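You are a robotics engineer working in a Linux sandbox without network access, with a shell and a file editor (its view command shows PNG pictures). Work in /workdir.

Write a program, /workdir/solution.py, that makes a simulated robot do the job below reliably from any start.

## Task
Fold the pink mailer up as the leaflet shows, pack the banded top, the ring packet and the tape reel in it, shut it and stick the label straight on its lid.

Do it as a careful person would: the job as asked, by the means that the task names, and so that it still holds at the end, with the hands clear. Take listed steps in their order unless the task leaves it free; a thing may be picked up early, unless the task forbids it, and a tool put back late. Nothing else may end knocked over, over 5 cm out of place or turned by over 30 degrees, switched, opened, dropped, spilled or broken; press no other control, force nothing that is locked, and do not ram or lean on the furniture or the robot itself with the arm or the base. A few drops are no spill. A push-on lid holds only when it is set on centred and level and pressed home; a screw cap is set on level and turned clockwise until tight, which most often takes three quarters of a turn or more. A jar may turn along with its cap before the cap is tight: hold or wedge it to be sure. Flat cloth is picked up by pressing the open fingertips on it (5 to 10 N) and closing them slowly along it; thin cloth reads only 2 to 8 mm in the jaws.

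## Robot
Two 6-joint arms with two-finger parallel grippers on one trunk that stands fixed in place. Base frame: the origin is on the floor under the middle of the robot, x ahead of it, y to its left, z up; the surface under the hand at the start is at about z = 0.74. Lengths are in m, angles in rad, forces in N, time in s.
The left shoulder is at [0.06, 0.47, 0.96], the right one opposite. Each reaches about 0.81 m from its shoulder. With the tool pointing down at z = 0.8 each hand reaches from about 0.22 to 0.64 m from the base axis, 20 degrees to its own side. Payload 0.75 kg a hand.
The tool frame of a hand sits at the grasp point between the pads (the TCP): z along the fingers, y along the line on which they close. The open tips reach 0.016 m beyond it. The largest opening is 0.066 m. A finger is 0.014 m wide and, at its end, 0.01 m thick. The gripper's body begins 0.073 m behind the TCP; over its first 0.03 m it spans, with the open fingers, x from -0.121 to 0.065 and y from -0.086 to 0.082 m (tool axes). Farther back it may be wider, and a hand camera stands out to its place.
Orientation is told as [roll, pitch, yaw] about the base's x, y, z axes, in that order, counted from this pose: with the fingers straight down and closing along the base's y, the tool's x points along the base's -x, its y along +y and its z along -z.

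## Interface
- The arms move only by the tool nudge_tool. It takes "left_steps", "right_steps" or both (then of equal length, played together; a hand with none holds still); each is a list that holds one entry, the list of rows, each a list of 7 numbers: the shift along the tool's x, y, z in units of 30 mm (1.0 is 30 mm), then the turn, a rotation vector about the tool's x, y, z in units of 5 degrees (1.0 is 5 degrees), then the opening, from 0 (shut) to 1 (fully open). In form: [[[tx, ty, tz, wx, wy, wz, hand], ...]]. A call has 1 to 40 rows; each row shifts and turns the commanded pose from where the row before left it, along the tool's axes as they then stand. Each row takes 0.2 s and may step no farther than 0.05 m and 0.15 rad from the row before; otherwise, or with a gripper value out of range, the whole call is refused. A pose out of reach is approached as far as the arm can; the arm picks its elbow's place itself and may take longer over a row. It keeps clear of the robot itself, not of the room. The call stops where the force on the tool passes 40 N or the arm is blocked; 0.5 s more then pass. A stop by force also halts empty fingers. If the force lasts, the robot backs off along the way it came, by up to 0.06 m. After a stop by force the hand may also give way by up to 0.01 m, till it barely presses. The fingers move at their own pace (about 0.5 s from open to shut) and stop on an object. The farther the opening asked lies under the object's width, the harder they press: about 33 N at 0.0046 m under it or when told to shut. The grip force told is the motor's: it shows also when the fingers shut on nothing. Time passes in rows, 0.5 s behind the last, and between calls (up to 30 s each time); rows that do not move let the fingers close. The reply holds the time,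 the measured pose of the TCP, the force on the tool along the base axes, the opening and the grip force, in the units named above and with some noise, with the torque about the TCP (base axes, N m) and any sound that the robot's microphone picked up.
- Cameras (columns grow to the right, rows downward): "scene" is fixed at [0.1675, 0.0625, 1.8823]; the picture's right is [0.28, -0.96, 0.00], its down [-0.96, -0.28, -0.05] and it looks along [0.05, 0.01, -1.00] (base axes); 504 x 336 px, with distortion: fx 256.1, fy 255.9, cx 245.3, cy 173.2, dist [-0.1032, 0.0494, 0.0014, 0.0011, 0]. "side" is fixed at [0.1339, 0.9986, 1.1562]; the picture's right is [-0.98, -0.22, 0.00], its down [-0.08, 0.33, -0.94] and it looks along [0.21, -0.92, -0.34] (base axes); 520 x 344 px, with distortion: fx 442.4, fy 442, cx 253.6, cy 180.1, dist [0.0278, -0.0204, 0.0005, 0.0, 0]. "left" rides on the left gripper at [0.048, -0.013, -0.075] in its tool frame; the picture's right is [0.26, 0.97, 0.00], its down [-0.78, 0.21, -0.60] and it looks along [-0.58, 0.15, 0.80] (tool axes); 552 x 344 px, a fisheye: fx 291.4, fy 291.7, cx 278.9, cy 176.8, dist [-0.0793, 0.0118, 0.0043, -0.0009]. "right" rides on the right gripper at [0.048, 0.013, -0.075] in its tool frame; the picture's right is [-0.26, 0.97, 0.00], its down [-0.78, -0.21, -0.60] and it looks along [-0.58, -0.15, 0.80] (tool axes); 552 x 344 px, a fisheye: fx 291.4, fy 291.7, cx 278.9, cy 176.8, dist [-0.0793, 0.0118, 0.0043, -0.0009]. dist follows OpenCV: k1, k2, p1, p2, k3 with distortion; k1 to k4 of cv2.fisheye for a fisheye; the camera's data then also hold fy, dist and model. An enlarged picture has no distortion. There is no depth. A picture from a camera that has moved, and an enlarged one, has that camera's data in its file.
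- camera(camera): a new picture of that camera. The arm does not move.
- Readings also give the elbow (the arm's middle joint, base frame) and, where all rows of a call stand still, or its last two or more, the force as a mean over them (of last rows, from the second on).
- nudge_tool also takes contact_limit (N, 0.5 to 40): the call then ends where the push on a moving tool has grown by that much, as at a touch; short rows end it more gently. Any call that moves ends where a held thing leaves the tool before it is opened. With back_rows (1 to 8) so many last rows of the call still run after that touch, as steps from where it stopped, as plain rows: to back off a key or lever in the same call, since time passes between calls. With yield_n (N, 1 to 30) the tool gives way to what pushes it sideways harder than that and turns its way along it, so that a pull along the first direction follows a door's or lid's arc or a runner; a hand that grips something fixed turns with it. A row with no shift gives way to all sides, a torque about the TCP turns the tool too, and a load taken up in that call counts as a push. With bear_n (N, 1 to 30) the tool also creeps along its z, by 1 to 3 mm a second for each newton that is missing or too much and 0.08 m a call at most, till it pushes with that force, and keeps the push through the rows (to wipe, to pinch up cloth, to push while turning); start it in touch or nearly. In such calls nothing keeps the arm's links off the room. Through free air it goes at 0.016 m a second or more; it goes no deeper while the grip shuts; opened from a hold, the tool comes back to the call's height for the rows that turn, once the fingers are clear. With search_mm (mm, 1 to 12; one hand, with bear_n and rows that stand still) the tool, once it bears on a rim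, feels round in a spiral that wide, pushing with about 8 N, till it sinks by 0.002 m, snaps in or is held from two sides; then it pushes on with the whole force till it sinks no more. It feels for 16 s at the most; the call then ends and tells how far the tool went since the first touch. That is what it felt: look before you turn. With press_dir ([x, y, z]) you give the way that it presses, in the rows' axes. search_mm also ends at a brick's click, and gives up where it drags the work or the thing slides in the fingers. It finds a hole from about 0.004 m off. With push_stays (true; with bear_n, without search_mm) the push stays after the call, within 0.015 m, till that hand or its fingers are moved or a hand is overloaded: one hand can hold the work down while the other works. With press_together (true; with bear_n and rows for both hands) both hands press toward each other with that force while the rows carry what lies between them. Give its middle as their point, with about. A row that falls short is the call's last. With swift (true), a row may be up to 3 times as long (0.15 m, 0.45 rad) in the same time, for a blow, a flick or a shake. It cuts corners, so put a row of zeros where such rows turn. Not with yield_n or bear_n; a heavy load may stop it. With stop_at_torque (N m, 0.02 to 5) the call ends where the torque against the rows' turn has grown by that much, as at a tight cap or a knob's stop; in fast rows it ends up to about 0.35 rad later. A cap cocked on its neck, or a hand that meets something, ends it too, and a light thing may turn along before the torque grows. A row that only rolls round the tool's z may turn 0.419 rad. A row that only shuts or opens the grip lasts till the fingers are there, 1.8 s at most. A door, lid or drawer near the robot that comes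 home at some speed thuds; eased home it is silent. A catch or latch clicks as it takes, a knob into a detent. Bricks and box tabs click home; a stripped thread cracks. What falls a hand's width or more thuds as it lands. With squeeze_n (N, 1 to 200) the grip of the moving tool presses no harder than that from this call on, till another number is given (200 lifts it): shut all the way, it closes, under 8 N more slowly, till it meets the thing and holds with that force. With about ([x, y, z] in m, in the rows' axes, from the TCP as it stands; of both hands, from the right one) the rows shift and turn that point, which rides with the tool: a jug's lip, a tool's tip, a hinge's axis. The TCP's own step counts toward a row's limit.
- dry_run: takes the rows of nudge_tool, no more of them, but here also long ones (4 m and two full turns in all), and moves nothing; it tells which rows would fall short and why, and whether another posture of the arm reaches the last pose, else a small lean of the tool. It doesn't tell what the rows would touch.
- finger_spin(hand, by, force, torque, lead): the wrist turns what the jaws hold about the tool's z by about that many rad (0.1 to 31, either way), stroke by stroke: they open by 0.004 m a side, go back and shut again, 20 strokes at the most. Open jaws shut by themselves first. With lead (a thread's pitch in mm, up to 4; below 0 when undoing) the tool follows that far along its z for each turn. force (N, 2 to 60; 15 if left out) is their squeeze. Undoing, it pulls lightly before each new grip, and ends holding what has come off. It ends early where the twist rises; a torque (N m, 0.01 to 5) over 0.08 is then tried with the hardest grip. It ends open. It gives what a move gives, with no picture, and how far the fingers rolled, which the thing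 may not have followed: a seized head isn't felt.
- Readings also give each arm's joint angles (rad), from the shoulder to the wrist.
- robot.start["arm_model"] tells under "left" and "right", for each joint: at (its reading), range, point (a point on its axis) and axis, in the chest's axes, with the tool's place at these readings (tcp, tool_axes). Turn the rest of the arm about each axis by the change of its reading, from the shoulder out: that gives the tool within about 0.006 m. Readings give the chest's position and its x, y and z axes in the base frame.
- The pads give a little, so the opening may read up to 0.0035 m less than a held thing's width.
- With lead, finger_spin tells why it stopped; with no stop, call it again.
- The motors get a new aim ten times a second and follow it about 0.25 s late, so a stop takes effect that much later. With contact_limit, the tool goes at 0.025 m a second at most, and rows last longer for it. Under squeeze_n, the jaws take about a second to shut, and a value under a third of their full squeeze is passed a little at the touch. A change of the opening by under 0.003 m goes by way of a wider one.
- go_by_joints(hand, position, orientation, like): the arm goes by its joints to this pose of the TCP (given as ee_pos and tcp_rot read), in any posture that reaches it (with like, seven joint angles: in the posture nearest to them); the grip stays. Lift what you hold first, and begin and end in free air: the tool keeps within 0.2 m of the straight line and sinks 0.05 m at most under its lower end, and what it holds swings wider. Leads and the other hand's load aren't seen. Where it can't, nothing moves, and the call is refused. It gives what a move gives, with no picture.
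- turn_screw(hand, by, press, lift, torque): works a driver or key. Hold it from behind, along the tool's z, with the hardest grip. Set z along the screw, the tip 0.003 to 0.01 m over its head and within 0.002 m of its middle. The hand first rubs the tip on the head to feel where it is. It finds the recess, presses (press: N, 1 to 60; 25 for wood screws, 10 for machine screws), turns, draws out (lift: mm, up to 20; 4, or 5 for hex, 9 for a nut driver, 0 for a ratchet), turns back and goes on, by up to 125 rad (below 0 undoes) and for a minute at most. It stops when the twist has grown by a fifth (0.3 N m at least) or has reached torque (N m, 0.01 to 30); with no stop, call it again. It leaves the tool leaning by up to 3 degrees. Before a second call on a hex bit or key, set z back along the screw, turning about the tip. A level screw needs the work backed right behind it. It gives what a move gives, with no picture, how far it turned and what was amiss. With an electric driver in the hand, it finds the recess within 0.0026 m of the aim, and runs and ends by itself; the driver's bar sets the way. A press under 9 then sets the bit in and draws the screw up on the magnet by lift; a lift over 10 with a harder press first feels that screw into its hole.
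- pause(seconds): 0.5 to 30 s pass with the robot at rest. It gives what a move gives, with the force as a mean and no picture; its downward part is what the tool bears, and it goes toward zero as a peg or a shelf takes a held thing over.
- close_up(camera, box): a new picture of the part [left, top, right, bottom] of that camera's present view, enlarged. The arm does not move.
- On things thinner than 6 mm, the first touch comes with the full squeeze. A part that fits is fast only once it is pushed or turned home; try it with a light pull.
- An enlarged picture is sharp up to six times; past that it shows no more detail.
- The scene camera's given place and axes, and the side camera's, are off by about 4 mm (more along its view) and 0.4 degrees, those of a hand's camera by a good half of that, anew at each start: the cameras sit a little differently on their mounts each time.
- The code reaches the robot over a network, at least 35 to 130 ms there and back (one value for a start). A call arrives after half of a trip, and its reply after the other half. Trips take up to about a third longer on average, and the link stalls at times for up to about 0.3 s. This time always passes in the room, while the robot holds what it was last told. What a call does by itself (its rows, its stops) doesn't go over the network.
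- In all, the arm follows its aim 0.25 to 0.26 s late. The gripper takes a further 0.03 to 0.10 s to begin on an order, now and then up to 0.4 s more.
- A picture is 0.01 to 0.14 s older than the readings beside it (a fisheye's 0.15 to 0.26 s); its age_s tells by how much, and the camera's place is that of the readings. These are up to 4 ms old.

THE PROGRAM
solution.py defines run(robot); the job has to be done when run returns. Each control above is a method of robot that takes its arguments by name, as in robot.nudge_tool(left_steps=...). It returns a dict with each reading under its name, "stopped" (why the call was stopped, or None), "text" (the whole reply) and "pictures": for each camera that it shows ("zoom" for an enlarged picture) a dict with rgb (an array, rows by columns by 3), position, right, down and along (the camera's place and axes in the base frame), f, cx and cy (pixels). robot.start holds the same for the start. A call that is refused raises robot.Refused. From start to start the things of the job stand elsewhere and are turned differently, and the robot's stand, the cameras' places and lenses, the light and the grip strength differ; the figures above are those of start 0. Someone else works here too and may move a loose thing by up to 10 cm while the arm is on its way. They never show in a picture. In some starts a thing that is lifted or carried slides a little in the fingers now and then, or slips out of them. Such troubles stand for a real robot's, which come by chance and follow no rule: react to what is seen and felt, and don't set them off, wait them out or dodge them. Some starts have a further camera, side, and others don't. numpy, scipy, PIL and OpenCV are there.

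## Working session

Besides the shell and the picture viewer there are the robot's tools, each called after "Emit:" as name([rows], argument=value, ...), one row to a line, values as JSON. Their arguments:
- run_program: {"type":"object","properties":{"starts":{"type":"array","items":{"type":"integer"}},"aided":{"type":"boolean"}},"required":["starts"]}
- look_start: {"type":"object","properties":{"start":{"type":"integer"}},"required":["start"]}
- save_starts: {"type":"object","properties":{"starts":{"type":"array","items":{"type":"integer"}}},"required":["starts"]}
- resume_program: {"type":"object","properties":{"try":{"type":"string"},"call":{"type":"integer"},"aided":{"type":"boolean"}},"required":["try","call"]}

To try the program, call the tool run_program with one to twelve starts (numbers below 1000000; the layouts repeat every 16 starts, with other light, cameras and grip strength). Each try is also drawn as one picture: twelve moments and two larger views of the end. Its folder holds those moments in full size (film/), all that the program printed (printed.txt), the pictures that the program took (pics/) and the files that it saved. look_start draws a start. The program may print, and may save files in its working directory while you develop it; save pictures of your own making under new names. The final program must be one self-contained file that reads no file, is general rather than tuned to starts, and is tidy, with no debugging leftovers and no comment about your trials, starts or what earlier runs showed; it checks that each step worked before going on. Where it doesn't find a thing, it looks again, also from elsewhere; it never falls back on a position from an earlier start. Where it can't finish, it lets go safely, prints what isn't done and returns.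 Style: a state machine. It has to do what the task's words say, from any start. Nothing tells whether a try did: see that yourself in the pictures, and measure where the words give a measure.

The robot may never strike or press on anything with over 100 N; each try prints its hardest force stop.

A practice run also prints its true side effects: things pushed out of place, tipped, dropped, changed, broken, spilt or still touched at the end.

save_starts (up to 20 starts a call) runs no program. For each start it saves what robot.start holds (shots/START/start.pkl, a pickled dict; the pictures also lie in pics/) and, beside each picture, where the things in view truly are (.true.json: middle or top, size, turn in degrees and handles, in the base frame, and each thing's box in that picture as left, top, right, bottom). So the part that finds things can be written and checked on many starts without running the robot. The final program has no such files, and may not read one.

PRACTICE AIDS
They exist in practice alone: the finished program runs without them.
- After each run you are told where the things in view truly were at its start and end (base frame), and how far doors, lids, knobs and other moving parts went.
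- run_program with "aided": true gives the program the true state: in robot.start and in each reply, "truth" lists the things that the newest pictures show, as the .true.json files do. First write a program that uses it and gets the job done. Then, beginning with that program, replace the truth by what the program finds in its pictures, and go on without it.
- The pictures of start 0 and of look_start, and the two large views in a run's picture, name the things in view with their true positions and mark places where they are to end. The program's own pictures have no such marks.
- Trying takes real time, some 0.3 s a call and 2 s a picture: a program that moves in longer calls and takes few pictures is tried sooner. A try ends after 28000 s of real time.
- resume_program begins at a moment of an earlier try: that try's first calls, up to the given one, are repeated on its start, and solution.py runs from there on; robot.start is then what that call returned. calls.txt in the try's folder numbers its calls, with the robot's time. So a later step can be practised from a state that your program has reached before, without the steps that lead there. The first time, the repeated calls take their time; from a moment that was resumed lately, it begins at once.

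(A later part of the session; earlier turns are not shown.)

```bash
cd /workdir; cat src/c_work.py
```

```text
# ---------------------------------------------------------------- the hands' work

# Where a hand presses the mailer down: fingertips, tool axes, opening, and how far aside it comes in.
HOLDS = {"floor": (vec(0, -15, 6), tool(0, 33), 0, 0), "floor front": (vec(0, -28, 6), tool(0, 33), 0, 0),
         "front": (vec(20, -75, 6), tool(0, 22, -90), 0, 0), "flap": (vec(142, 0, 6), tool(0, 33), 1, 0),
         "side": (vec(75, -14, 80), tool(0, 36), 0.72, 25)}
FLAP_END, FLAP_GRIP = (232.8, -22), (215, -22)
CARRY_HEIGHT = TABLE + 0.145


class Anchor:
    """A hand that presses the mailer down, with its pose and the mailer's place at one moment."""

    def __init__(self, arm, spot, place):
        self.arm, self.hand, self.spot, self.place = arm, arm.hand, spot, place
        self.p, self.R = arm.pose()

    def place_now(self):
        """The card has gone where the hand has."""
        p, R = self.arm.pose()
        yaw = turn_of(R @ self.R.T)[2]
        return Place(*(p + rot_z(yaw) @ (self.place.origin - self.p))[:2], self.place.x[2] + yaw)

    def pose_for(self, goal):
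        return goal.at(self.place.local(self.p)), goal.R @ self.place.R.T @ self.R


class Work:
    """The motions of the job, and what is known of the mailer. Poses in the mailer's frame are written for the right
    hand; the left hand's are their mirror images."""

    def __init__(self, robot):
        self.body = Body(robot)
        self.arms = self.body.arms
        self.place = None
        self.folds = {}
        self.loose = {}
        self.anchor = None
        self.carried = {}

    def way(self, hand, p=None, R=None, force=None, place=None, **rest):
        place = place or self.place
        mirror = np.diag([SIGN[hand], 1.0, 1.0])
        return Way(None if p is None else place.at(mirror @ p),
                   None if R is None else place.R @ mirror @ R @ np.diag([1.0, SIGN[hand], 1.0]),
                   force=None if force is None else place.R @ mirror @ force, **rest)

    def tip(self, hand):
        return self.place.local(self.arms[hand].pose()[0]) * [SIGN[hand], 1, 1]

    def miss(self, hand):
        """How far (mm) the fingertips are from where they were sent."""
        return self.body.error(hand) @ self.place.R / MM * [SIGN[hand], 1, 1]

    def point(self, panel, uv, folds):
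        """Where a point of a panel is with these folds."""
        R, t = panel_frames(folds)[panel]
        return R @ vec(*uv, CARD / 2) + t

    def go(self, hand, *ways, free=False, **options):
        self.body.move({hand: [self.way(hand, **w) for w in ways]}, free, **options)

    def fly(self, hand, p, R, like=PLAIN):
        way = self.way(hand, p, R)
        self.body.jump(hand, way.p, way.R, like)

    def park(self, hand):
        p = vec(0.30, -0.42 * SIGN[hand], 1.03)
        if np.linalg.norm(self.arms[hand].pose()[0] - p) > 0.01:
            self.body.jump(hand, p, DOWN)

    # -- letting go

    def put_back(self, hand):
        if hand in self.carried:
            p, R, width = self.carried.pop(hand)
            if self.arms[hand].width > width:
                here = self.arms[hand].pose()[0]
                self.body.move({hand: [Way(vec(*here[:2], max(here[2], CARRY_HEIGHT))), Way(vec(*p[:2], CARRY_HEIGHT), R),
                                       Way(p + 0.02 * EZ), Way(p + 0.002 * EZ, speed=0.03)]}, holding=True)

    def withdraw(self, hand):
        arm = self.arms[hand]
        p, R = arm.pose()
        if p[2] < TABLE + 0.26:
            grip = max(arm.grip, min(1, arm.width / 0.066 + 0.2))
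            self.body.move({hand: [Way(p, R, grip, 0 * EZ, rows=3), Way(rows=2)]}, squeeze_n=200)
            self.body.move({hand: [Way(p - 0.09 * R[:, 2], speed=0.05)]})
            self.body.move({hand: [Way(p - 0.09 * R[:, 2] + 0.05 * EZ)]})

    def let_go(self):
        """Put back what is carried, open the fingers, draw both hands out and park them; a pressing hand goes last."""
        last, self.anchor = self.anchor and self.anchor.hand, None
        for hand in sorted(HANDS, key=lambda h: h == last):
            for step in (self.put_back, self.withdraw, self.park):
                with suppress(Trouble):
                    step(hand)

    # -- finding and calibrating

    def limber(self):
        """Move both hands up, down, out and in through free air, to learn their joints' friction."""
        for x, y, z in ((0.36, 0.26, 0.93), (0.36, 0.26, 0.96), (0.40, 0.21, 0.96), (0.40, 0.21, 0.92), (0.36, 0.26, 0.94),
                        (0.39, 0.22, 0.92), (0.39, 0.22, 0.96), (0.35, 0.27, 0.96), (0.35, 0.27, 0.92), (0.30, 0.42, 1.03)):
            self.body.move({h: [Way(vec(x, -y * SIGN[h], z), DOWN, 1, speed=0.1)] for h in HANDS}, free=True)

    def overlook(self, hand, x, y):
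        """A picture of the table round a point, taken from above with a hand's camera."""
        R = DOWN @ rot_y(np.radians(20))
        self.body.jump(hand, vec(x - 0.04, y, 1.03), R)
        return self.body.picture(hand)

    def search_blank(self):
        """The flat blank's place, and an enlarged scene picture of it."""
        rough = find_blank(self.body.picture("scene"))
        for hand in HANDS:
            if rough is None:
                rough = find_blank(self.overlook(hand, 0.36, -0.1 * SIGN[hand]))
                self.park(hand)
        require(rough, "the flat mailer was not found")
        above = self.body.from_above(rough.at(blank_outline()[0]))
        place = fit_blank(above, rough)
        require(place, "the flat mailer was not found")
        return place, above

    def blank_views(self, hand):
        """Pictures of the blank from several sides, each with its camera located by it."""
        views, square = [], Place(*self.place.x[:2], 0)
        ways = [self.way(hand, vec(u, v, w), tool(*angles), place=square, speed=0.12) for u, v, w, *angles in (
            (80, -10, 150, -60, 20, 30), (40, 60, 110, -80, 35, 0), (90, 40, 100, 20, 30, 80),
            (110, 0, 140, -30, 10, -30), (70, -20, 90, -70, 30, -70), (30, 30, 130, -30, 35, -20))]
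        self.body.jump(hand, ways[0].p, ways[0].R)
        for way in ways:
            with suppress(Trouble):
                self.body.move({hand: [way, Way(rows=2)]}, free=True)
                view = self.body.picture(hand)
                views.append((view, locate_camera(view, self.place)))
        self.park(hand)
        return [(view, weight) for view, weight in views if weight is not None]

    def look(self, spans=None, least=0.55):
        """Find the mailer from above, with its loose folds and those in `spans`, each within its span of angles."""
        spans = {**self.loose, **(spans or {})}

        def picture(place, margin):
            poses = self.folds, {**self.folds, **{name: low for name, (low, _) in spans.items()}}
            return self.body.from_above(np.concatenate([rim_points(place, f, self.body.scene.t) for f in poses]), margin)

        found = measure_mailer(picture(self.place, 0.05), self.place, self.folds, spans)
        if found[2] < 0.75:
            rough = find_mailer(picture(self.place, 0.16), self.place, self.folds)
            found = max(found, measure_mailer(picture(rough, 0.05), rough, self.folds, spans), key=lambda f: f[2])
        require(found[2] > least, "the mailer does not look as it should")
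        self.believe(*found[:2])

    def believe(self, place, folds):
        self.place, self.folds = place, folds
        if self.anchor:
            self.anchor = Anchor(self.anchor.arm, self.anchor.spot, place)

    def look_aside(self, hand, spans):
        """Measure folds from the side with a hand's camera."""
        self.fly(hand, vec(182, 0, 238), tool(0, 35))
        self.go(hand, dict(grip=1, rows=3))
        place, folds, fit = measure_mailer(self.body.picture(hand), self.place, self.folds, spans)
        require(fit > 0.4, "the mailer does not look as it should from the side")
        self.believe(Place(place.x[0], *self.place.x[1:]), folds)

    # -- holding the mailer down and moving it

    def pin(self, hand, spot):
        """Stand the fingertips on the card and press."""
        p, R, grip, aside = HOLDS[spot]
        self.fly(hand, p + [aside, 0, 90], R)
        self.go(hand, dict(p=p + [aside, 0, 25], R=R, grip=grip), dict(p=p + 10 * EZ), free=True)
        self.body.settle(hand)
        self.go(hand, dict(p=p, speed=0.02), dict(force=-14 * EZ))
        self.anchor = Anchor(self.arms[hand], spot, self.place)
        if abs(self.miss(hand)[2]) > 2:
            self.bear(self.anchor)

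    def bear(self, *anchors):
        """Press with the full force from where the fingertips truly stand."""
        poses = {a.hand: a.arm.pose() for a in anchors}
        self.body.move({h: [Way(p + 3 * MM * EZ, R, force=-14 * EZ), Way(p)] for h, (p, R) in poses.items()})

    def unpin(self):
        anchor, self.anchor = self.anchor, None
        self.place = anchor.place_now()
        self.body.move({anchor.hand: [Way(*anchor.pose_for(self.place), force=0 * EZ)]})
        p, aside = self.tip(anchor.hand), HOLDS[anchor.spot][3]
        self.go(anchor.hand, dict(p=p + [aside / 2, 0, 25], speed=0.04), dict(p=p + [aside, 0, 90]), free=True)

    def hands_off(self):
        if self.anchor:
            self.park(other(self.anchor.hand))
            self.unpin()
        for hand in HANDS:
            self.park(hand)

    def hold(self, hand, spot):
        """Have one hand press the mailer down and the other one out of the way, and look."""
        if self.anchor and (self.anchor.hand, self.anchor.spot) == (hand, spot) and self.arms[hand].load[2] > 12:
            self.park(other(hand))
        else:
            self.hands_off()
            self.look()
            self.pin(hand, spot)
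        expected = self.place
        self.look()
        require(np.linalg.norm(self.place.origin - expected.origin) < 0.02, "the mailer has moved under the hand")

    def drag(self, goal):
        """Bring the mailer to a place with the hand that presses its side flap down; to turn it, with both hands."""
        for _ in range(4):
            off, anchors = np.abs((goal.x - self.place.x) / [0.012, 0.018, 0.07]), [self.anchor]
            if off.max() < 1:
                return
            if off[2] > 1:
                self.pin(other(self.anchor.hand), "flap")
                anchors.append(self.anchor)
            pull, path = 6 * unit(goal.origin - self.place.origin), np.linspace(self.place.x, goal.x, 4)[1:]
            self.body.move({a.hand: [Way(force=pull - 10 * EZ), *(Way(*a.pose_for(Place(*x)), speed=0.05) for x in path)]
                            for a in anchors})
            self.bear(*anchors)
            if len(anchors) > 1:
                self.unpin()
                self.park(anchors[1].hand)
            self.anchor, self.place = anchors[0], anchors[0].place_now()
            self.look()
        raise Trouble("the mailer did not slide along")

    def shove(self, goal):
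        """Drag the flat blank toward a place, with the shut fingers of each hand on a side flap."""
        start = self.place
        end = Place(*goal.x[:2], start.x[2] + np.clip(goal.x[2] - start.x[2], -0.36, 0.36))
        lag = np.clip(end.x - start.x, [-0.009, -0.004, -0.035], [0.009, 0.004, 0.035])
        stance = Place(np.clip(start.x[0], 0.29, 0.35), start.x[1], 0)

        def stand(height, place=start, **rest):
            ways = {h: self.way(h, vec(95, 0, height), tool(0, 15, 90), place=stance, **rest) for h in HANDS}
            return {h: Way(place.at(start.local(w.p)), place.R @ start.R.T @ w.R, 0, w.force, w.speed)
                    for h, w in ways.items()}

        def both(*steps, free=False):
            self.body.move({h: [s[h] for s in steps] for h in HANDS}, free)

        for hand, way in stand(90).items():
            if np.linalg.norm(turn_of(way.R.T @ self.arms[hand].pose()[1])) > 0.5:
                self.body.jump(hand, way.p, way.R)
        both(stand(90, speed=0.15), stand(12), free=True)
        both(stand(4, speed=0.03), stand(4, force=-6 * EZ))
        both(*[stand(4, Place(*x), speed=0.05) for x in np.linspace(start.x, end.x + lag, 4)[1:]])
        both(stand(4, end, force=0 * EZ), stand(40, end))
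        self.place = end

    # -- getting hold of a side flap

    def lift_edge(self, hand, low):
        """Lay the outer finger's pad against the end of a flat side flap, aiming `low` mm under the table's top, bend the
        flap up by friction and ease it back, which leaves its edge off the table. Tells whether the edge came along."""
        def raised(a, aside=(-2, 0, 0), push=10, **rest):
            edge = self.point("right inner", FLAP_END, {"right top": a / 2, "right inner": a / 2}) - (CARD / 2 + low) * EZ
            return dict(p=edge - pad_corner(R, grip, EX) + aside, R=R, grip=grip,
                        force=-push * np.interp(a, [20, 58], [1, 0.5]) * vec(cosd(a), 0, sind(a)), **{"speed": 0.05, **rest})

        arm, R, grip = self.arms[hand], pad_tool(0, 3), 0.85
        self.go(hand, raised(0, (10, 0, 30), 0, speed=0.1), raised(0, (6, 0, 10), 0), free=True)
        self.body.settle(hand)
        unloaded = arm.width
        self.go(hand, raised(0, (6, 0, 0), 0, speed=0.02), raised(0, rows=3), raised(6, rows=12), *map(raised, (12, 22, 33, 45)),
                dict(rows=5))
        caught = arm.width - unloaded > 0.4 * MM
        self.go(hand, *map(raised, (33, 22, 15) if caught else ()), raised(15, (10, 0, 0), 0), free=True)
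        return caught

    def pinch_flap(self, hand):
        """Swing up the end of a side flap and shut the fingers on it. The other hand presses the card down."""
        def raised(a, away=0):
            R = pad_tool(0, np.interp(a, [12, 62], [10, 28]))
            edge = self.point("right inner", FLAP_END, {"right top": a})
            return dict(p=edge - 28 * R[:, 1] * np.sign(R[0, 1]) + 15 * R[:, 2] + away * EX, R=R, grip=0.85, speed=0.06,
                        force=vec(-cosd(a), 0, -sind(a)) * np.interp(a, [30, 55], [4, 0]) * (away == 0))

        self.fly(hand, vec(*FLAP_GRIP, 90), pad_tool(0, 8))
        if self.folds.pop(hand + " top", 0) < 10:
            for low in (1.8, 2.5, 2.5, 4, 4):
                if self.lift_edge(hand, low):
                    break
        self.go(hand, dict(raised(12.5, 12), speed=0.03), free=True)
        self.go(hand, dict(raised(12.5), rows=3), *[raised(a) for a in np.linspace(12.5, 62, 8)[1:]])
        self.go(hand, dict(p=self.point("right inner", FLAP_GRIP, {"right top": 62}), grip=0.12, rows=5), dict(grip=0),
                dict(rows=2))
        self.check_pinch(hand)
        self.folds[hand + " top"] = 15

    def check_pinch(self, hand):
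        require(self.arms[hand].width > 1.2 * MM, "the %s hand does not hold the card" % hand)

    # -- the back and front walls

    def fork(self, a, crease="back"):
        """The right hand's pose with the lid between its open fingers, when the back wall stands at this angle, or
        when the whole blank is raised by this angle about the front crease."""
< truncated lines 307-519 >
...R, room)) / 6, yaw, q))
        return [option[1:] for option in sorted(options, key=lambda option: option[0])]

    def hover(self, name, spot, posture):
        """Bring the left hand's camera straight over a thing, and give the hand's turn."""
        for yaw, q in self.grasp_turns(name, spot, posture):
            R = rot_z(yaw) @ DOWN @ rot_y(np.radians(20))
            with suppress(Refusal):
                self.body.jump("left", vec(*spot[:2], TABLE + 0.2) - R @ vec(0.048, 0, -0.091), R, q)
                if self.body.has_room("left", Way(vec(spot[0] - 0.008, spot[1], TABLE + 0.003), rot_z(yaw) @ DOWN)):
                    return yaw
        raise Trouble("the %s is out of reach" % name)

    def pick(self, name, spot, posture):
        """Look at a thing from above with the hand's camera, and again just before gripping it, and lift it."""
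        def sighting(view):
            return find_good(view, name, spot[:2] - 0.09, spot[:2] + 0.09, TABLE + 0.02, MM)

        body, grip = self.body, min(1, (GOODS[name][1] + 13) / 66)
        yaw = self.hover(name, spot, posture)
        view = body.picture("left")
        seen = sighting(view)
        require(seen is not None and np.linalg.norm(seen[:2] - spot[:2]) < 0.02, "the %s is not where it was" % name)
        R = rot_z(yaw if name == "tape reel" else yaw + wrap(seen[2] - yaw, np.pi)) @ DOWN
        fingers = [seen[:2] + side * (33 * grip + 4) * MM * R[:2, 1] for side in (1, -1)]
        p = vec(*seen[:2], TABLE + 0.003 + BOARD * any(on_board(view, finger) for finger in fingers))
        body.move({"left": [Way(p + 0.07 * EZ, R, grip), Way(p + 0.028 * EZ, speed=0.05)]}, free=True)
        body.settle("left")
        body.move({"left": [Way(rows=2)]})
        again = sighting(body.picture("left"))
        require(again is None or np.linalg.norm(again[:2] - seen[:2]) < 0.015, "the %s has been moved" % name)
        body.move({"left": [Way(p, speed=0.04)]})
        require(body.error("left")[2] < 0.008, "the fingers did not get round the %s" % name)
        body.move({"left": [Way(grip=0, rows=4), Way(rows=2)]}, squeeze_n=200)
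        self.check_held(name)
        self.carried["left"] = p, R, 0.005
        body.move({"left": [Way(vec(*p[:2], CARRY_HEIGHT))]}, holding=True)
        self.check_held(name)

    def check_held(self, name):
        require(abs(self.arms["left"].width / MM - GOODS[name][1]) < 8, "the %s is not in the hand" % name)

    def move_aside(self, name, spots, plan, least_y):
        spot = spots.pop(name)
        goal = free_spot(plan, name, spot, spots, least_y)
        self.pick(name, spot, PLAIN)
        self.body.move({"left": [Way(goal + 0.1 * EZ), Way(goal + 0.02 * EZ), Way(goal + 0.002 * EZ, speed=0.03)]}, holding=True)
        del self.carried["left"]
        self.body.move({"left": [Way(grip=1, rows=3), Way(rows=2), Way(goal + 0.12 * EZ)]}, free=True)

    def lay_in(self, name, spot):
        """Pick one of the goods up and lay it in the mailer, on top of those before it."""
        p, R, near = {"banded top": (vec(0, 9, 42), pad_tool(-90, 20, 0, 90), PLAIN),
                      "ring packet": (vec(0, 6, 25), pad_tool(0, 0, -12, 90), CAMERA_AHEAD),
                      "tape reel": (vec(0, 6, 41), pad_tool(0, 0, -12, 90), CAMERA_AHEAD)}[name]
        arm, over = self.arms["left"], p - (125 - p[2]) * R[:, 2]
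        beside = self.way("left", vec(200, -40, 145), R, speed=0.1)
        posture = arm.reach(beside.p, beside.R, near)
        self.pick(name, spot, posture)
        half_way = Way((arm.pose(arm.aim)[0] + beside.p) / 2, arm.pose((arm.aim + posture) / 2)[1], speed=0.1)
        self.body.move({"left": [half_way, beside, self.way("left", over)]}, holding=True)
        self.body.settle("left")
        self.go("left", dict(p=p, speed=0.05), holding=True)
        self.check_held(name)
        short = self.miss("left")[2]
        require(short < 20, "the %s did not go into the mailer" % name)
        del self.carried["left"]
        self.go("left", dict(p=p - max(0, 1.3 * short - 4) * R[:, 2]), dict(grip=(arm.width + 0.009) / 0.066, rows=3), dict(rows=2),
                dict(p=over, speed=0.06), free=True)
        middle, top = self.place.origin[:2], TABLE + 0.02 + 0.016 * list(GOODS).index(name)
        inside = find_good(self.body.picture("left"), name, middle - (0.06, 0.1), middle + (0.06, 0.1), top, MM)
        self.body.move({"left": [beside]}, free=True)
        require(inside is not None, "the %s does not show in the mailer" % name)

    # -- shutting the lid

    def beside(self, panel, u, v, d, rise, folds, **rest):
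        """The hand coming from the side, `rise` degrees off level, closing across a panel, `d` mm before its point (u, v)."""
        R, t = panel_frames({**self.folds, **folds})[panel]
        return dict(p=R @ vec(u, v, CARD / 2 + d) + t, R=R @ turn(-np.pi / 2 * EX) @ tool(0, 90 - rise), **rest)

    def roll_tuck(self, hand):
        """Take the tuck flap from the side and roll it over."""
        def at(lid, tuck, u=55, **rest):
            return self.beside("tuck", u, 255, 0, 4, {"lid": lid, "tuck": tuck}, speed=0.06, **rest)

        lid, tuck = self.folds.get("lid", 0), self.folds.get("tuck", 0)
        self.fly(hand, at(lid, tuck, 170)["p"] + 20 * EZ, at(lid, tuck)["R"], SIDE_ON)
        self.go(hand, at(lid, tuck, 150, grip=0.6), at(lid, tuck, 90), free=True)
        self.body.settle(hand)
        self.go(hand, at(lid, tuck), dict(grip=0.12, rows=3), dict(grip=0), dict(rows=2), squeeze_n=12)
        self.check_pinch(hand)
        self.go(hand, *[at(lid + (24 - lid) * t ** 0.7, tuck + (102 - tuck) * t) for t in np.linspace(0, 1, 9)[1:]])
        self.go(hand, at(16, 78), at(8, 54), dict(grip=0.5, rows=3), at(8, 54, 175), free=True, squeeze_n=200)
        self.folds.update(lid=8, tuck=54)

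    def pinch_wing(self, hand):
        """Sweep a wing in with the front finger till the rear one is behind the lid, and pinch it flat."""
        def at(u, s, d, grip=0.55, speed=0.05, **rest):
            return self.beside("lid", u, 122.2 + s, d, 30, {}, grip=grip, speed=speed, **rest)

        self.fly(hand, at(190, 90, -38)["p"], at(190, 90, -38)["R"], SIDE_ON)
        self.go(hand, at(190, 90, -38), at(116, 52, -38), free=True)
        self.body.settle(hand)
        self.go(hand, at(116, 52, -28), at(110, 53, -7), at(97, 55, 7), at(79, 57, 12), at(60, 56, 10), at(54, 56, 8, 0.35),
                at(54, 56, 3, 0.13, rows=4), dict(rows=18), squeeze_n=200)
        self.go(hand, at(56, 56, 10), at(115, 62, 10), at(190, 100, 10, speed=0.1), free=True)
        self.folds[hand + " wing"] = 88

    def back_up(self, hand):
        """Set the shut fingertips behind the back wall, so that the box cannot slide back. Gives their place."""
        R = tool(25, 60)
        p = against(R, {"back": 88}, ["back"], (55, 86))
        self.fly(hand, p + [100, 10, 70], R)
        self.go(hand, dict(p=p + [50, 12, 15], R=R, grip=0), dict(p=p + [0, 8, 0]), free=True)
        self.body.settle(hand)
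        self.go(hand, dict(p=p, speed=0.02))
        return p

    @staticmethod
    def on_tuck(lid, tuck):
        """The shut fingertips on the tuck flap. The lid's angle is counted from upright."""
        R = pad_tool(-90, np.interp(lid + tuck, [90, 165], [-10, 25]), 25, 90)
        return dict(p=against(R, {"back": 90, "lid": lid, "tuck": tuck}, ["tuck"], (-45, 262)), R=R, grip=0, speed=0.04)

    def steer(self, hand, backing, path):
        """Lead tuck flap and lid through pairs of angles with the fingertips on the flap. The arms are soft, so each step
        makes up for how far this hand has been held back, and for how far the box has pushed the other one."""
        first, extra = self.on_tuck(*path[0]), np.zeros(3)
        self.go(hand, dict(first, p=first["p"] + 14 * EZ), free=True)
        self.body.settle(hand)
        for angles in path:
            way = self.on_tuck(*angles)
            goal = way["p"] + np.clip(self.tip(other(hand))[1] - backing[1], 0, 12) * EY
            self.go(hand, dict(way, p=goal + extra))
            extra = np.clip(extra + 0.8 * (goal - self.tip(hand)), [-12, -8, -10], [12, 22, 4])

    def tuck_in(self, hand):
        """Bend the lid's crease first, with the tuck flap outside, so that the lid follows a light touch. Then steer
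        the flap in behind the front wall, where it holds by itself."""
        stop = other(hand)
        backing = self.back_up(stop)
        lid, tuck = 90 - self.lid_gap(), self.folds["tuck"]
        first = self.on_tuck(lid, tuck)
        self.fly(hand, first["p"] + [30, 0, 50], first["R"])
        if lid < 28:
            self.steer(hand, backing, [(lid, tuck), (lid + 4, 70), *((a, 85) for a in np.linspace(lid + 10, 66, 6)), (66, 85)])
            self.go(hand, self.on_tuck(52, 76), self.on_tuck(38, 60), self.on_tuck(30, 44), free=True)
            self.folds["lid"] = lid = 34
        self.steer(hand, backing, [(lid, tuck), (lid + 4, 72), (lid + 5, 86), (min(lid + 4, 43), 99), (39, 109), (39, 117),
                                   (40, 118), (44, 118), (48, 118), (52, 117), (57, 114), (62, 111), (63, 110)])
        p = self.tip(hand)
        self.go(hand, dict(p=p + 3 * EZ, speed=0.03), dict(p=p + [0, -18, 10], speed=0.03), dict(p=p + [20, -30, 60]),
                dict(p=vec(120, -50, 190), speed=0.12), free=True)
        self.go(stop, dict(p=backing + [10, 7, 0]), dict(p=backing + [100, 10, 70]), free=True)
        self.folds.update(lid=60, tuck=105)

    def lid_gap(self):
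        return 180 - self.folds["back"] - self.folds["lid"]

    def press_lid(self, hand):
        """Press the lid home near its front edge."""
        def at(gap, rise=0):
            return dict(p=against(R, {"back": 89, "lid": 91 - gap}, ["lid"], (0, 196)) + rise * EZ, R=R, grip=0, speed=0.04)

        R, gap = tool(-30, 15), max(self.lid_gap(), 5)
        self.fly(hand, at(gap)["p"] + [20, 0, 70], R)
        self.go(hand, at(gap, 14), free=True)
        self.body.settle(hand)
        self.go(hand, *map(at, np.linspace(gap, 0, 5)), dict(force=-8 * EZ), dict(rows=25))
        self.go(hand, dict(force=0 * EZ), dict(p=at(0)["p"] + [20, 0, 70], speed=0.06), free=True)
        self.folds.update(back=90, lid=92, tuck=86)

    # -- the label

    def search_label(self):
        """Look for the label on its feeder, first with the right arm out of the way, then with that hand's camera."""
        self.body.jump("right", vec(0.16, -0.62, 1.05), rot_z(-0.9) @ DOWN)
        for low, high in (((0.19, -0.62), (0.52, -0.15)), ((0.17, -0.8), (0.66, 0.1))):
            label = find_label(self.body.from_above(corners(low, high, FEEDER_TOP), 0), low, high)
            if label:
                return label
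        for y in (-0.5, -0.3):
            label = find_label(self.overlook("right", 0.35, y), (0.19, y - 0.16), (0.55, y + 0.16))
            if label:
                return label
        raise Trouble("the label was not found")

    def peel(self, label):
        """Look at the label with the hand's camera, pinch the corner that overhangs the feeder, and lift it off."""
        over = self.way("right", vec(20, -45, 160), tool(0, 20, 90), place=label)
        self.body.jump("right", over.p, over.R)
        self.go("right", dict(grip=1, rows=3))
        seen = find_label(self.body.picture("right"), label.x[:2] - 0.09, label.x[:2] + 0.09, MM,
                          np.degrees(label.x[2]) + vec(-6, 0, 6))
        require(seen, "the label is not where it was")
        p, slants = vec(*LABEL_PINCH, 75), (tool(0, 60, 90), tool(0, 56, 99), tool(6, 54, 100), tool(10, 48, 100))
        entry = self.way("right", p + [52, -8, 50], slants[1], place=seen)
        self.body.jump("right", entry.p, entry.R, SIDE_ON)
        R = next((R for R in slants if self.body.has_room(
            "right", *[self.way("right", p + aside, R, place=seen) for aside in ((35, -10, 4), (17, -7, 2), (0, -4, 0))])), None)
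        require(R is not None, "the label is out of reach")
        self.go("right", dict(p=p + [35, -7, 4], R=R, grip=0.3, place=seen), free=True)
        self.body.settle("right")
        self.go("right", dict(p=p, speed=0.03, place=seen), dict(grip=0, rows=3), dict(rows=3),
                dict(p=p + [0, -2, 45], speed=0.03, place=seen), dict(p=p + [0, 0, 85], place=seen), squeeze_n=200)
        self.carried["right"] = seen.at(p + 20 * EZ), seen.R @ R, -1

    def label_goal(self):
        return self.point("lid", (20, 169.7), self.folds) + CARD / 2 * EZ

    def see_label(self, centre, slope):
        """How far a label over the lid is from a point, and its turn."""
        view = self.body.from_above(self.place.at(centre + corners((-60, -60), (60, 60), 0)))
        found = fit_label(view, self.place, centre, slope)
        require(found is not None, "the label does not show over the lid")
        return found

    def lay_label(self):
        """Line the held label up over the lid by eye, tack it with the other hand, and let go."""
        goal = vec(*self.label_goal()[:2], 76)
        R, p = tool(0, 75, 90), goal + [LABEL_PINCH[0] - 4, LABEL_PINCH[1], 14]
        self.go("right", dict(p=p + [120, 0, 65], R=R, speed=0.1), dict(p=p + 16 * EZ), free=True)
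        for _ in range(4):
            self.body.settle("right", within=MM)
            miss = self.see_label(goal + [1, 0, self.tip("right")[2] - 84], vec(0.38, -0.06)) + [0, 0, LABEL_DROOP]
            back = rot_z(-miss[2])
            p, R = goal + back @ (vec(*self.tip("right")[:2], p[2]) - goal - [miss[0], miss[1], 0]), back @ R
            if np.abs(miss / [3, 1.2, 0.015]).max() < 1:
                break
            self.go("right", dict(p=p + 16 * EZ, R=R, speed=0.03), free=True)
        self.go("right", dict(p=p, R=R, speed=0.02))
        del self.carried["right"]
        tack = goal * [-1, 1, 1] + [19, 0, 4]
        self.fly("left", tack + [60, 0, 80], tool(0, 30))
        self.go("left", dict(p=tack + 12 * EZ, R=tool(0, 30), grip=0.7), free=True)
        self.body.settle("left")
        self.go("left", dict(p=tack, speed=0.02), dict(force=-6 * EZ), dict(rows=3))
        self.go("right", dict(p=p + 4 * EZ, grip=0.15, rows=3), dict(rows=2), dict(p=p + [30, 0, 4], speed=0.02),
                dict(p=p + [90, 0, 40]), free=True)
        self.go("left", dict(force=0 * EZ), dict(p=tack + [10, 0, 50]), free=True)

    def dab(self, middle):
        """Press the label down all over with the shut fingertips."""
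        R, ways = tool(0, 5), []
        for k, u in enumerate((22, 7, -7, -22)):
            for v in vec(-32, -11, 11, 32) * (-1) ** k:
                p = middle * [-1, 1, 1] + [u, v, 0]
                ways += [dict(p=p + 9 * EZ, R=R, grip=0), dict(p=p, speed=0.04), dict(force=-6 * EZ), dict(rows=2),
                         dict(p=p + 9 * EZ, force=0 * EZ)]
        self.fly("left", ways[0]["p"] + 60 * EZ, R)
        self.go("left", *ways, dict(p=ways[-1]["p"] + 60 * EZ), free=True)
```

```bash
cd /workdir; cat src/d_job.py; cat dev.py
```

```text
# ---------------------------------------------------------------- the state machine

TRIES = 4
FOLDING_X, ERECTING_X, STATION_X, STATION_Y = 0.415, 0.385, 0.355, 0.03
# While one hand works on a side wall, the other holds the flat flap or the finished wall opposite.
OPPOSITE = {"left": "flap", "right": "side"}
# After trouble a state is entered again, except for these, which start over from an earlier one.
START_OVER = {("lift_walls",): ("square_up",), ("press_home",): ("shut",), ("smooth_label",): ("stick_label",),
              **{("roll_side", h): ("erect_walls", h, OPPOSITE[h], 84, ("roll_side", h)) for h in HANDS}}
WALLS = {"back": (55, 100), "front": (55, 100)}
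OPEN_LID = {"lid": (-6, 75), "tuck": (0, 115)}
ANY_LID = {**OPEN_LID, "lid": (-6, 102)}


class Job(Work):
    """Each state does one step, checks it, and gives the state that follows, with that state's arguments."""

    def __init__(self, robot):
        super().__init__(robot)
        self.undone = ["fold the mailer up", *("pack the " + name for name in GOODS), "shut the lid", "stick the label on"]
        self.least_x = self.feeder = self.line = None

    def run(self):
        state, troubles = ("survey",), Counter()
        while state:
            try:
                state = self.enter(*state)
            except (Trouble, ValueError) as trouble:
                self.let_go()
                troubles[state] += 1
                if troubles[state] == TRIES:
                    print("Stopped: %s. Not done: %s." % (trouble, "; ".join(self.undone)))
                    return
                state = START_OVER.get(state, state)

    def enter(self, name, *arguments):
        return getattr(self, name)(*arguments)

    def done(self, goal):
        with suppress(ValueError):
            self.undone.remove(goal)

    # -- getting ready

    def survey(self):
        """Find the blank, and use it as the target by which arms and cameras are calibrated."""
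        self.hands_off()
        self.limber()
        self.place, above = self.search_blank()
        views = [found for hand in HANDS for found in self.blank_views(hand)]
        again = self.search_blank()[0]
        require(np.abs((again.x - self.place.x) / [0.003, 0.003, 0.02]).max() < 1, "the blank has moved")
        self.place = calibrate_arms(self.body, self.place, views)
        calibrate_scene(self.body, self.place, above)
        return ("make_room",)

    def make_room(self):
        """Choose the line on which the blank fits between the feeder and the board, and clear goods off it."""
        label = self.search_label()
        self.feeder = label.at(corners((-60, -20), (60, 100), 0))[:, 1].max()
        self.least_x = max(0.30, label.x[0] - 0.01)
        self.park("right")
        for _ in range(len(GOODS) + 1):
            view, low, high = next(self.table_views())
            plan = Plan(view, low, high, TABLE + BOARD, 0.003)
            self.line = np.clip(board_edge(plan) - 0.275, self.feeder + 0.25, max(0, self.feeder + 0.28))
            spots = {name: find_good(view, name, low, high, TABLE + 0.014) for name in GOODS}
            spots = {name: spot for name, spot in spots.items() if spot is not None}
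            near = [name for name, spot in spots.items() if footprint(name, spot)[:, 1].min() < self.line + 0.268]
            if not near:
                return ("square_up",)
            self.move_aside(near[0], spots, plan, self.line + 0.29)
        raise Trouble("the goods could not be moved out of the mailer's way")

    def square_up(self):
        """Lay the blank square to the robot, with its lid beyond the feeder."""
        self.hands_off()
        goal = Place(self.least_x, self.line, 0)
        for _ in range(6):
            self.look()
            if self.folds.get("back", 0) > 15:
                return ("fold_back",)
            if np.abs((goal.x - self.place.x) / [0.008, 0.012, 0.05]).max() < 1:
                return ("lift_walls",)
            self.shove(goal)
        raise Trouble("the mailer could not be squared up")

    # -- folding

    def lift_walls(self):
        """Get both long walls off the table."""
        self.hold("right", "floor")
        if self.folds.get("back", 0) <= 15:
            self.pinch_flap("left")
            self.unpin()
            self.loose = {"back": (0, 100)}
            self.tip_blank()
            self.break_creases()
            self.park("right")
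            self.unpin()
            self.pin("left", "flap")
            self.look()
        require(self.folds["back"] > 15, "the back wall did not rise")
        return ("fold_back",)

    def fold_back(self):
        """Fold the back wall far over, so that it springs back no farther than upright."""
        self.hold("left", "flap")
        for least in (81, 78, 70):
            self.drag(Place(max(0.37, self.least_x), self.line, 0))
            self.overfold_back(150)
            self.hold("left", "flap")
            if self.folds["back"] > least:
                return ("fold_front",)
        raise Trouble("the back wall does not stand")

    def fold_front(self):
        self.hold("left", "flap")
        self.drag(Place(FOLDING_X, self.line, 0))
        self.overfold_front(150)
        self.loose["front"] = (0, 100)
        self.hold("left", "flap")
        require(self.folds["front"] > 60, "the front wall does not stand")
        self.loose = dict(WALLS)
        return "fold_ears", "right"

    def fold_ears(self, hand):
        self.hold(other(hand), "flap")
        self.drag(Place(FOLDING_X, self.line, 0))
        for wall in WALLS:
            self.push_ear(hand, wall)
        self.spread_ears(hand)
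        return ("fold_ears", "left") if hand == "right" else ("erect_walls", "left", "flap", 84, ("raise_side", "left"))

    def erect_walls(self, hand, spot, upright, then):
        """Bring both long walls to an angle, or as near to it as they will stay."""
        self.hold(other(hand), spot)
        if spot == "flap":
            self.drag(Place(ERECTING_X, self.line, 0))
        self.loose.pop("front", None)
        for slack in (0, 2, 10):
            self.look_aside(hand, WALLS)
            leaning = [wall for wall in WALLS if self.folds[wall] < upright - slack]
            if not leaning:
                return then
            for wall in leaning:
                self.erect(hand, wall)
        raise Trouble("the long walls do not stay upright")

    def raise_side(self, hand):
        outer = hand + " outer"
        self.hold(other(hand), OPPOSITE[hand])
        self.loose[outer] = (0, 70)
        if self.folds.get(outer, 0) < 30:
            self.pinch_flap(hand)
            self.stand_flap(hand)
            self.hold(other(hand), OPPOSITE[hand])
        require(self.folds[outer] > 30, "the %s side wall did not rise" % hand)
        return "erect_walls", hand, OPPOSITE[hand], 83, ("roll_side", hand)

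    def roll_side(self, hand):
        """Roll a side wall over the ears till its tab clicks."""
        clicks, outer = self.body.clicks, hand + " outer"
        self.loose[outer] = (15, 92)
        self.roll_flap(hand)
        require(self.body.clicks > clicks, "the tab of the %s side wall did not click" % hand)
        del self.loose[outer]
        self.folds.update({outer: 90, hand + " top": 82, hand + " inner": 98})
        if hand == "left":
            return "shift", max(STATION_Y, self.feeder + 0.315), ("raise_side", "right")
        return "shift", STATION_Y, ("erect_walls", "right", "side", 79, ("shift", STATION_Y, ("pack", 0)))

    def shift(self, y, then):
        """Bring the mailer to where the hands have room beside it."""
        goal = Place(STATION_X, y, 0)
        for _ in range(3):
            self.hands_off()
            self.look()
            if np.abs((goal.x - self.place.x) / [0.015, 0.018, 0.1]).max() < 1:
                return then
            self.carry("left", goal)
        raise Trouble("the mailer did not slide along")

    # -- packing

    def pack(self, index):
        self.done("fold the mailer up")
        name = list(GOODS)[index]
        self.hands_off()
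        self.look()
        spot = self.search_good(name)
        if (np.abs(self.place.local(vec(*spot[:2], TABLE))[:2]) > (70, 45)).any():
            self.lay_in(name, spot)
        self.done("pack the " + name)
        return ("pack", index + 1) if index + 1 < len(GOODS) else ("fold_tuck",)

    # -- shutting

    def fold_tuck(self):
        self.hold("left", "side")
        self.look_aside("right", {**WALLS, **OPEN_LID})
        self.roll_tuck("right")
        self.look_aside("right", {**WALLS, **OPEN_LID})
        require(self.folds["tuck"] > 35, "the tuck flap is not folded")
        return self.next_wing()

    def next_wing(self):
        for hand in ("right", "left"):
            if self.folds.get(hand + " wing", 0) < 70:
                return "fold_wing", hand
        return ("shut",)

    def fold_wing(self, hand):
        """Fold a wing of the lid in, and check it from the other side, where it shows against the table."""
        wing = hand + " wing"
        self.hold(other(hand), "side")
        self.look_aside(hand, {**WALLS, **OPEN_LID})
        self.pinch_wing(hand)
        self.hands_off()
        self.look()
        self.folds[wing] = 0
        self.look_aside(other(hand), {wing: (0, 100), **WALLS, **OPEN_LID})
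        require(self.folds[wing] >= 70, "the %s wing of the lid is not folded" % hand)
        return self.next_wing()

    def shut(self, upright=76):
        self.hands_off()
        self.look()
        self.look_aside("left", {**WALLS, **ANY_LID})
        if self.tucked():
            return ("press_home",)
        if self.folds["front"] < upright:
            return "erect_walls", "left", "side", 79, ("shut", 0)
        self.park("left")
        self.tuck_in("left")
        return ("press_home",)

    def tucked(self):
        return self.lid_gap() < 20 or self.lid_gap() < 44 and self.folds["tuck"] > 85

    def press_home(self):
        self.hands_off()
        self.look(ANY_LID, 0.4)
        self.look_aside("left", {**WALLS, **ANY_LID})
        require(self.tucked(), "the tuck flap is not behind the front wall")
        self.press_lid("left")
        self.look_aside("left", {**WALLS, **ANY_LID})
        require(self.lid_gap() < 8, "the lid does not stay shut")
        self.done("shut the lid")
        return ("stick_label",)

    # -- the label

    def stick_label(self):
        self.hands_off()
        self.look()
        self.peel(self.search_label())
        self.lay_label()
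        return ("smooth_label",)

    def smooth_label(self):
        self.hands_off()
        self.look(least=0.3)
        goal = self.label_goal()
        self.dab(goal + [*self.see_label(goal, vec(0, 0))[:2], 0])
        self.hands_off()
        self.look(least=0.3)
        self.done("stick the label on")
        if abs(self.see_label(self.label_goal(), vec(0, 0))[2]) > np.radians(6):
            print("Not done: the label is on the lid, but not straight.")
        return None


def run(robot):
    Job(robot).run()
# development harness: loads src/*.py into one module and hooks notes, traces, checkpoints and snapshots in from outside
import sys,types,glob,pickle,os,json,traceback,time
def load():
    m=types.ModuleType('job'); sys.modules['job']=m
    for f in sorted(glob.glob('/workdir/src/*.py')): exec(compile(open(f).read(),f,'exec'),m.__dict__)
    return m
J=load(); globals().update({k:v for k,v in J.__dict__.items() if not k.startswith('__') and k!='run'})
np.set_printoptions(precision=3,suppress=True,linewidth=200)
G=types.SimpleNamespace(job=None,sn=0,snaps=(),stop=None,has_side=True,notes=None,side=None)
def note(*a): print(*a,file=G.notes or sys.stdout)
def short(n): return n.replace('pink mailer ','').replace(' wall top',' top').replace(' wall','').replace('tuck flap','tuck').replace('lid wing','wing')
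def abbr(n): return {'lid':'Lid','tuck':'Tk'}.get(n) or ''.join(w[0] for w in n.split()).upper()
def true_folds(T): return {short(n):t['now'] for n,t in T.items() if 'now' in t}
def ints(x): return '('+','.join(str(int(round(v))) for v in x)+')'
def truth_text(job,since=1):
    r=job.body.robot; T=r.truth
    s=' '.join('%s%d'%(abbr(short(n)),round(t['now'])) for n,t in sorted(T.items()) if t['n']>r.n-since and 'now' in t and abs(t['now'])>2.5)
    m=T.get('pink mailer')
    if m and m['n']>r.n-since and job.place is not None: s+=' | box%s y%.1f t%s'%(ints(job.place.local(m['centre'])),m['yaw']+90-np.degrees(job.place.x[2]),m['tilt'])
    return s
def hands_text(job):
    if job.place is None: return ''
    return ' '.join('%s%s e%s F%s w%.0f'%(h[0].upper(),ints(job.place.local(a.pose()[0])),ints(job.body.error(h)@job.place.R/MM),ints(a.load@job.place.R),a.width/MM) for h,a in job.arms.items() if a.pose()[0][2]<1.0)
def caller():
    return '<'.join([f.name for f in traceback.extract_stack() if f.filename.endswith(('c_work.py','d_job.py')) and f.name not in('go','go2','fly','run','enter','<genexpr>','<listcomp>')][::-1][:2])
class Counted:
    def __init__(s,robot,n=0): s._r=robot; s.n=n; s.start=robot.start; s.Refused=robot.Refused; s.truth={}; s.last=robot.start
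    def __getattr__(s,k):
        f=getattr(s._r,k)
        def g(**a):
            s.n+=1
            try: r=f(**a)
            except s.Refused as e: note('  [%d] REFUSED'%s.n,k,str(e)[:150]); raise
            for t in r.get('truth',[]):
                o=s.truth.get(t['name']); s.truth[t['name']]=dict(t,n=s.n)
                if o and 'mailer' not in t['name'] and np.linalg.norm(np.subtract(o['centre'],t['centre']))>0.012 and not G.job.carried and not any(w in caller() for w in('pick','peel','lay_')): note('  [%d] MOVED'%s.n,t['name'],o['centre'],o['n'],t['centre'],t['yaw'],t['tilt'])
            for l in r['text'].split('\n'):
                if 'heard' in l or 'fall short' in l or 'out of reach' in l: note('  [%d] %s %s'%(s.n,caller(),l[:200]))
            rows=max([len(a[k][0]) for k in('left_steps','right_steps') if k in a] or [0])
            if k=='nudge_tool' and not r['stopped'] and r['time_s']-s.last['time_s']<0.2*rows+0.3: note('  [%d] SHORT'%s.n,rows)
            if r['stopped']: note('  [%d] STOP'%s.n,caller(),r['stopped'][:160])
            if 'left_joint angles' in r: s.last=r
            return r
        return g
def after(cls,name,fn):
    old=getattr(cls,name)
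    def new(*a,**k):
        r=old(*a,**k); fn(r,*a,**k); return r
    setattr(cls,name,new)
def trace(r,body,name,**a):
    job=G.job; n=body.robot.n
    if name in('nudge_tool','go_by_joints','pause'):
        other_things=' '.join('%s%s y%d t%d'%(k.split()[-1],ints(job.place.local(t['centre'])),round(t['yaw']),round(t['tilt'])) for k,t in body.robot.truth.items() if t['n']==n and k in(*GOODS,'label') and job.place is not None and any(w in caller() for w in('pick','lay_','peel','dab','aside')))
        with open('trace.txt','a') as o: o.write('%d t%.0f %s%s: %s | %s %s\n'%(n,r['time_s'],'>'*(name=='go_by_joints'),caller(),hands_text(job),truth_text(job),other_things))
        if name=='nudge_tool' and any(w==caller().split('<')[0] for w in G.snaps): snap(job,caller().split('<')[0])
def snap(job,tag,cams=('side',),centre=(0,20,70),half=150):
    b=job.body; G.sn+=1
    if job.place is None: return
    for c in [c for c in cams if c!='side' or G.has_side] or ['scene']:
        if c=='side':
            if G.side is None: G.side=b.picture('side')
            v=G.side; P=job.place.at(centre); q=v.project(P); h=half*MM*v.data['f']/np.linalg.norm(P-v.t)
            v=b.picture('side',[max(0,q[0]-1.5*h),max(0,q[1]-h),min(519,q[0]+1.5*h),min(343,q[1]+h)])
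        elif c=='scene': v=b.from_above(job.place.at(np.array(centre)+np.array([[1,1,0],[-1,1,0],[1,-1,0],[-1,-1,0]])*half*0.8))
        else: v=b.picture(c)
        cv2.imwrite(f's{b.robot.n:03d}_{tag}_{c}.png',v.rgb[:,:,::-1])
def dump(tag,view,*rest):
    job=G.job; r=job.body.robot
    pickle.dump((dict(view.data,rgb=view.rgb),view.R,view.t,view.camera,[h for hand,a in job.arms.items() if hand!=view.camera for h in a.hulls()],{k:t for k,t in r.truth.items()},r.n,*rest),open(f'v{r.n:03d}_{tag}.pkl','wb'))
def undump(f):
    d,R,t,cam,hulls,T,n,*rest=pickle.load(open(f,'rb')); v=View(d); v.R,v.t,v.camera=R,t,cam; v.hide(hulls); return (v,T,n,*rest)
def measured(r,view,place,folds,spans):
    job=G.job; tf=true_folds(job.body.robot.truth); dump('look' if view.camera=='scene' else 'aside',view,place.x,folds,spans)
    note('  [%d] %s'%(job.body.robot.n,'look' if view.camera=='scene' else 'ASIDE'),ints((r[0].x-place.x)*[1000,1000,57.3]),'%.2f'%r[2],' '.join('%s%d'%(abbr(k),round(r[1].get(k,-99))) for k in spans),'||',truth_text(types.SimpleNamespace(body=job.body,place=r[0])))
def hook():
    after(Body,'call',trace); after(J,'measure_mailer',measured)
    after(J,'fit_label',lambda r,view,place,centre,slope:(dump('label',view,place.x,centre,slope),note('  label fit',None if r is None else r*[1,1,57.3])))
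    after(J,'find_good',lambda r,view,name,*a,**k:note('  find',name,view.camera,r,G.job.body.robot.truth.get(name,{}).get('centre')) if r is None or view.camera!='scene' else None)
    after(J,'calibrate_arms',lambda r,body,place,views:note('  calibrated',len(views),r.x))
    after(Work,'lift_edge',lambda r,s,hand,low:note('  edge',hand,low,r) if not r else None)
    after(Job,'make_room',lambda r,s:note('  least_x %.3f feeder %.3f line %.3f'%(s.least_x,s.feeder,s.line)))
    after(Body,'picture',lambda r,b,cam,box=None:dump('in',r,G.job.place.x,G.job.folds) if caller().startswith('lay_in') else dump('pick',r,G.job.place.x,G.job.folds) if caller().startswith('pick') else None)
    enter=Job.enter
    def entered(job,*state):
        r=job.body.robot; job.body.robot=None
        pickle.dump((r.n,r.last['time_s'],r.last['left_joint angles']+r.last['right_joint angles'],state,job),open('ck%03d_%s.pkl'%(r.n,state[0]),'wb')); job.body.robot=r
        note('== [%d] t%.0f'%(r.n,r.last['time_s']),*[s for s in state if not isinstance(s,tuple)])
        if G.stop and G.stop(state): return None
        try: return enter(job,*state)
        except Exception as e:
            note('  [%d] TROUBLE'%r.n,repr(e)[:200],caller_of(e)); note('     ',hands_text(job),'|',truth_text(job,3)); snap(job,'trouble',('scene','side'),half=230)
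            if not isinstance(e,Trouble): note(traceback.format_exc()[-600:])
            raise
    Job.enter=entered
def caller_of(e): return '<'.join(['%s:%d'%(f.name,f.lineno) for f in traceback.extract_tb(e.__traceback__) if f.filename.endswith(('c_work.py','d_job.py')) and f.name not in('go','fly','enter')][::-1][:3])
def restore(robot):
    best=[]
    for f in sorted(glob.glob('/workdir/runs/*/ck[0-9]*.pkl'),key=os.path.getmtime,reverse=True)[:3000]:
        if os.path.dirname(f)==os.getcwd() or os.path.basename(os.path.dirname(f)).split('_')[1]!=os.getcwd().split('_')[-1] and 'start' in os.getcwd(): continue
        try: n,t,q,state,job=pickle.load(open(f,'rb'))
        except Exception: continue
        d=np.abs(np.array(q)-(robot.start['left_joint angles']+robot.start['right_joint angles'])).max()
        if abs(t-robot.start["time_s"])<(60 if G.match else 5) and d<(0.3 if G.match else 0.03) and (G.match is None or G.match in f): best.append((round(abs(t-robot.start['time_s'])+100*d,2),f,n,state,job))
    if not best: raise Exception('no checkpoint at %s'%robot.start['time_s'])
    _,f,n,state,job=min(best,key=lambda b:b[:2]); job.body.robot=Counted(robot,n); note('restored',f,os.getcwd()); return job,state
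def begin(robot,snaps=(),stop=None,match=None):
    G.notes=open('notes.txt','w',buffering=1); G.snaps,G.stop,G.match=snaps,stop,match; hook()
    if robot.start['time_s']>1:
        job,state=restore(robot); G.has_side=getattr(job,'has_side',True)
    else:
        job,state=Job(Counted(robot)),None; job.has_side=G.has_side='side' in robot.start['pictures']
    G.job=job; return job,state
def whole(robot,first=None,**k):
    job,state=begin(robot,**k)
    if first or state: Job.survey=lambda self:first or state
    job.run(); snap(job,'end',('scene','side'),centre=(0,0,70),half=110); note('END undone:',job.undone,'t%.0f'%job.body.robot.last['time_s'],truth_text(job,2))
    T=job.body.robot.truth
    if 'label' in T and 'pink mailer lid' in T:
        a=np.radians(T['pink mailer']['yaw']); note('    label-lid',ints(rot_z(a).T@(np.array(T['label']['centre'])-T['pink mailer lid']['centre'])*1000),'yaw %.1f'%(T['label']['yaw']-np.degrees(a)),'tilt',T['label']['tilt'],T['label'].get('foot_top_z'))
def overlay(v,place,folds,scale=1):
    im=cv2.resize(v.rgb[:,:,::-1].copy(),None,fx=scale,fy=scale,interpolation=cv2.INTER_CUBIC)
    for q in v.project(rim_points(place,folds,v.t)):
        if abs(q).max()<3000: cv2.circle(im,tuple(np.round((q+0.5)*scale-0.5).astype(int).tolist()),1 if scale>1 else 0,(0,255,0),-1)
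    return im
```

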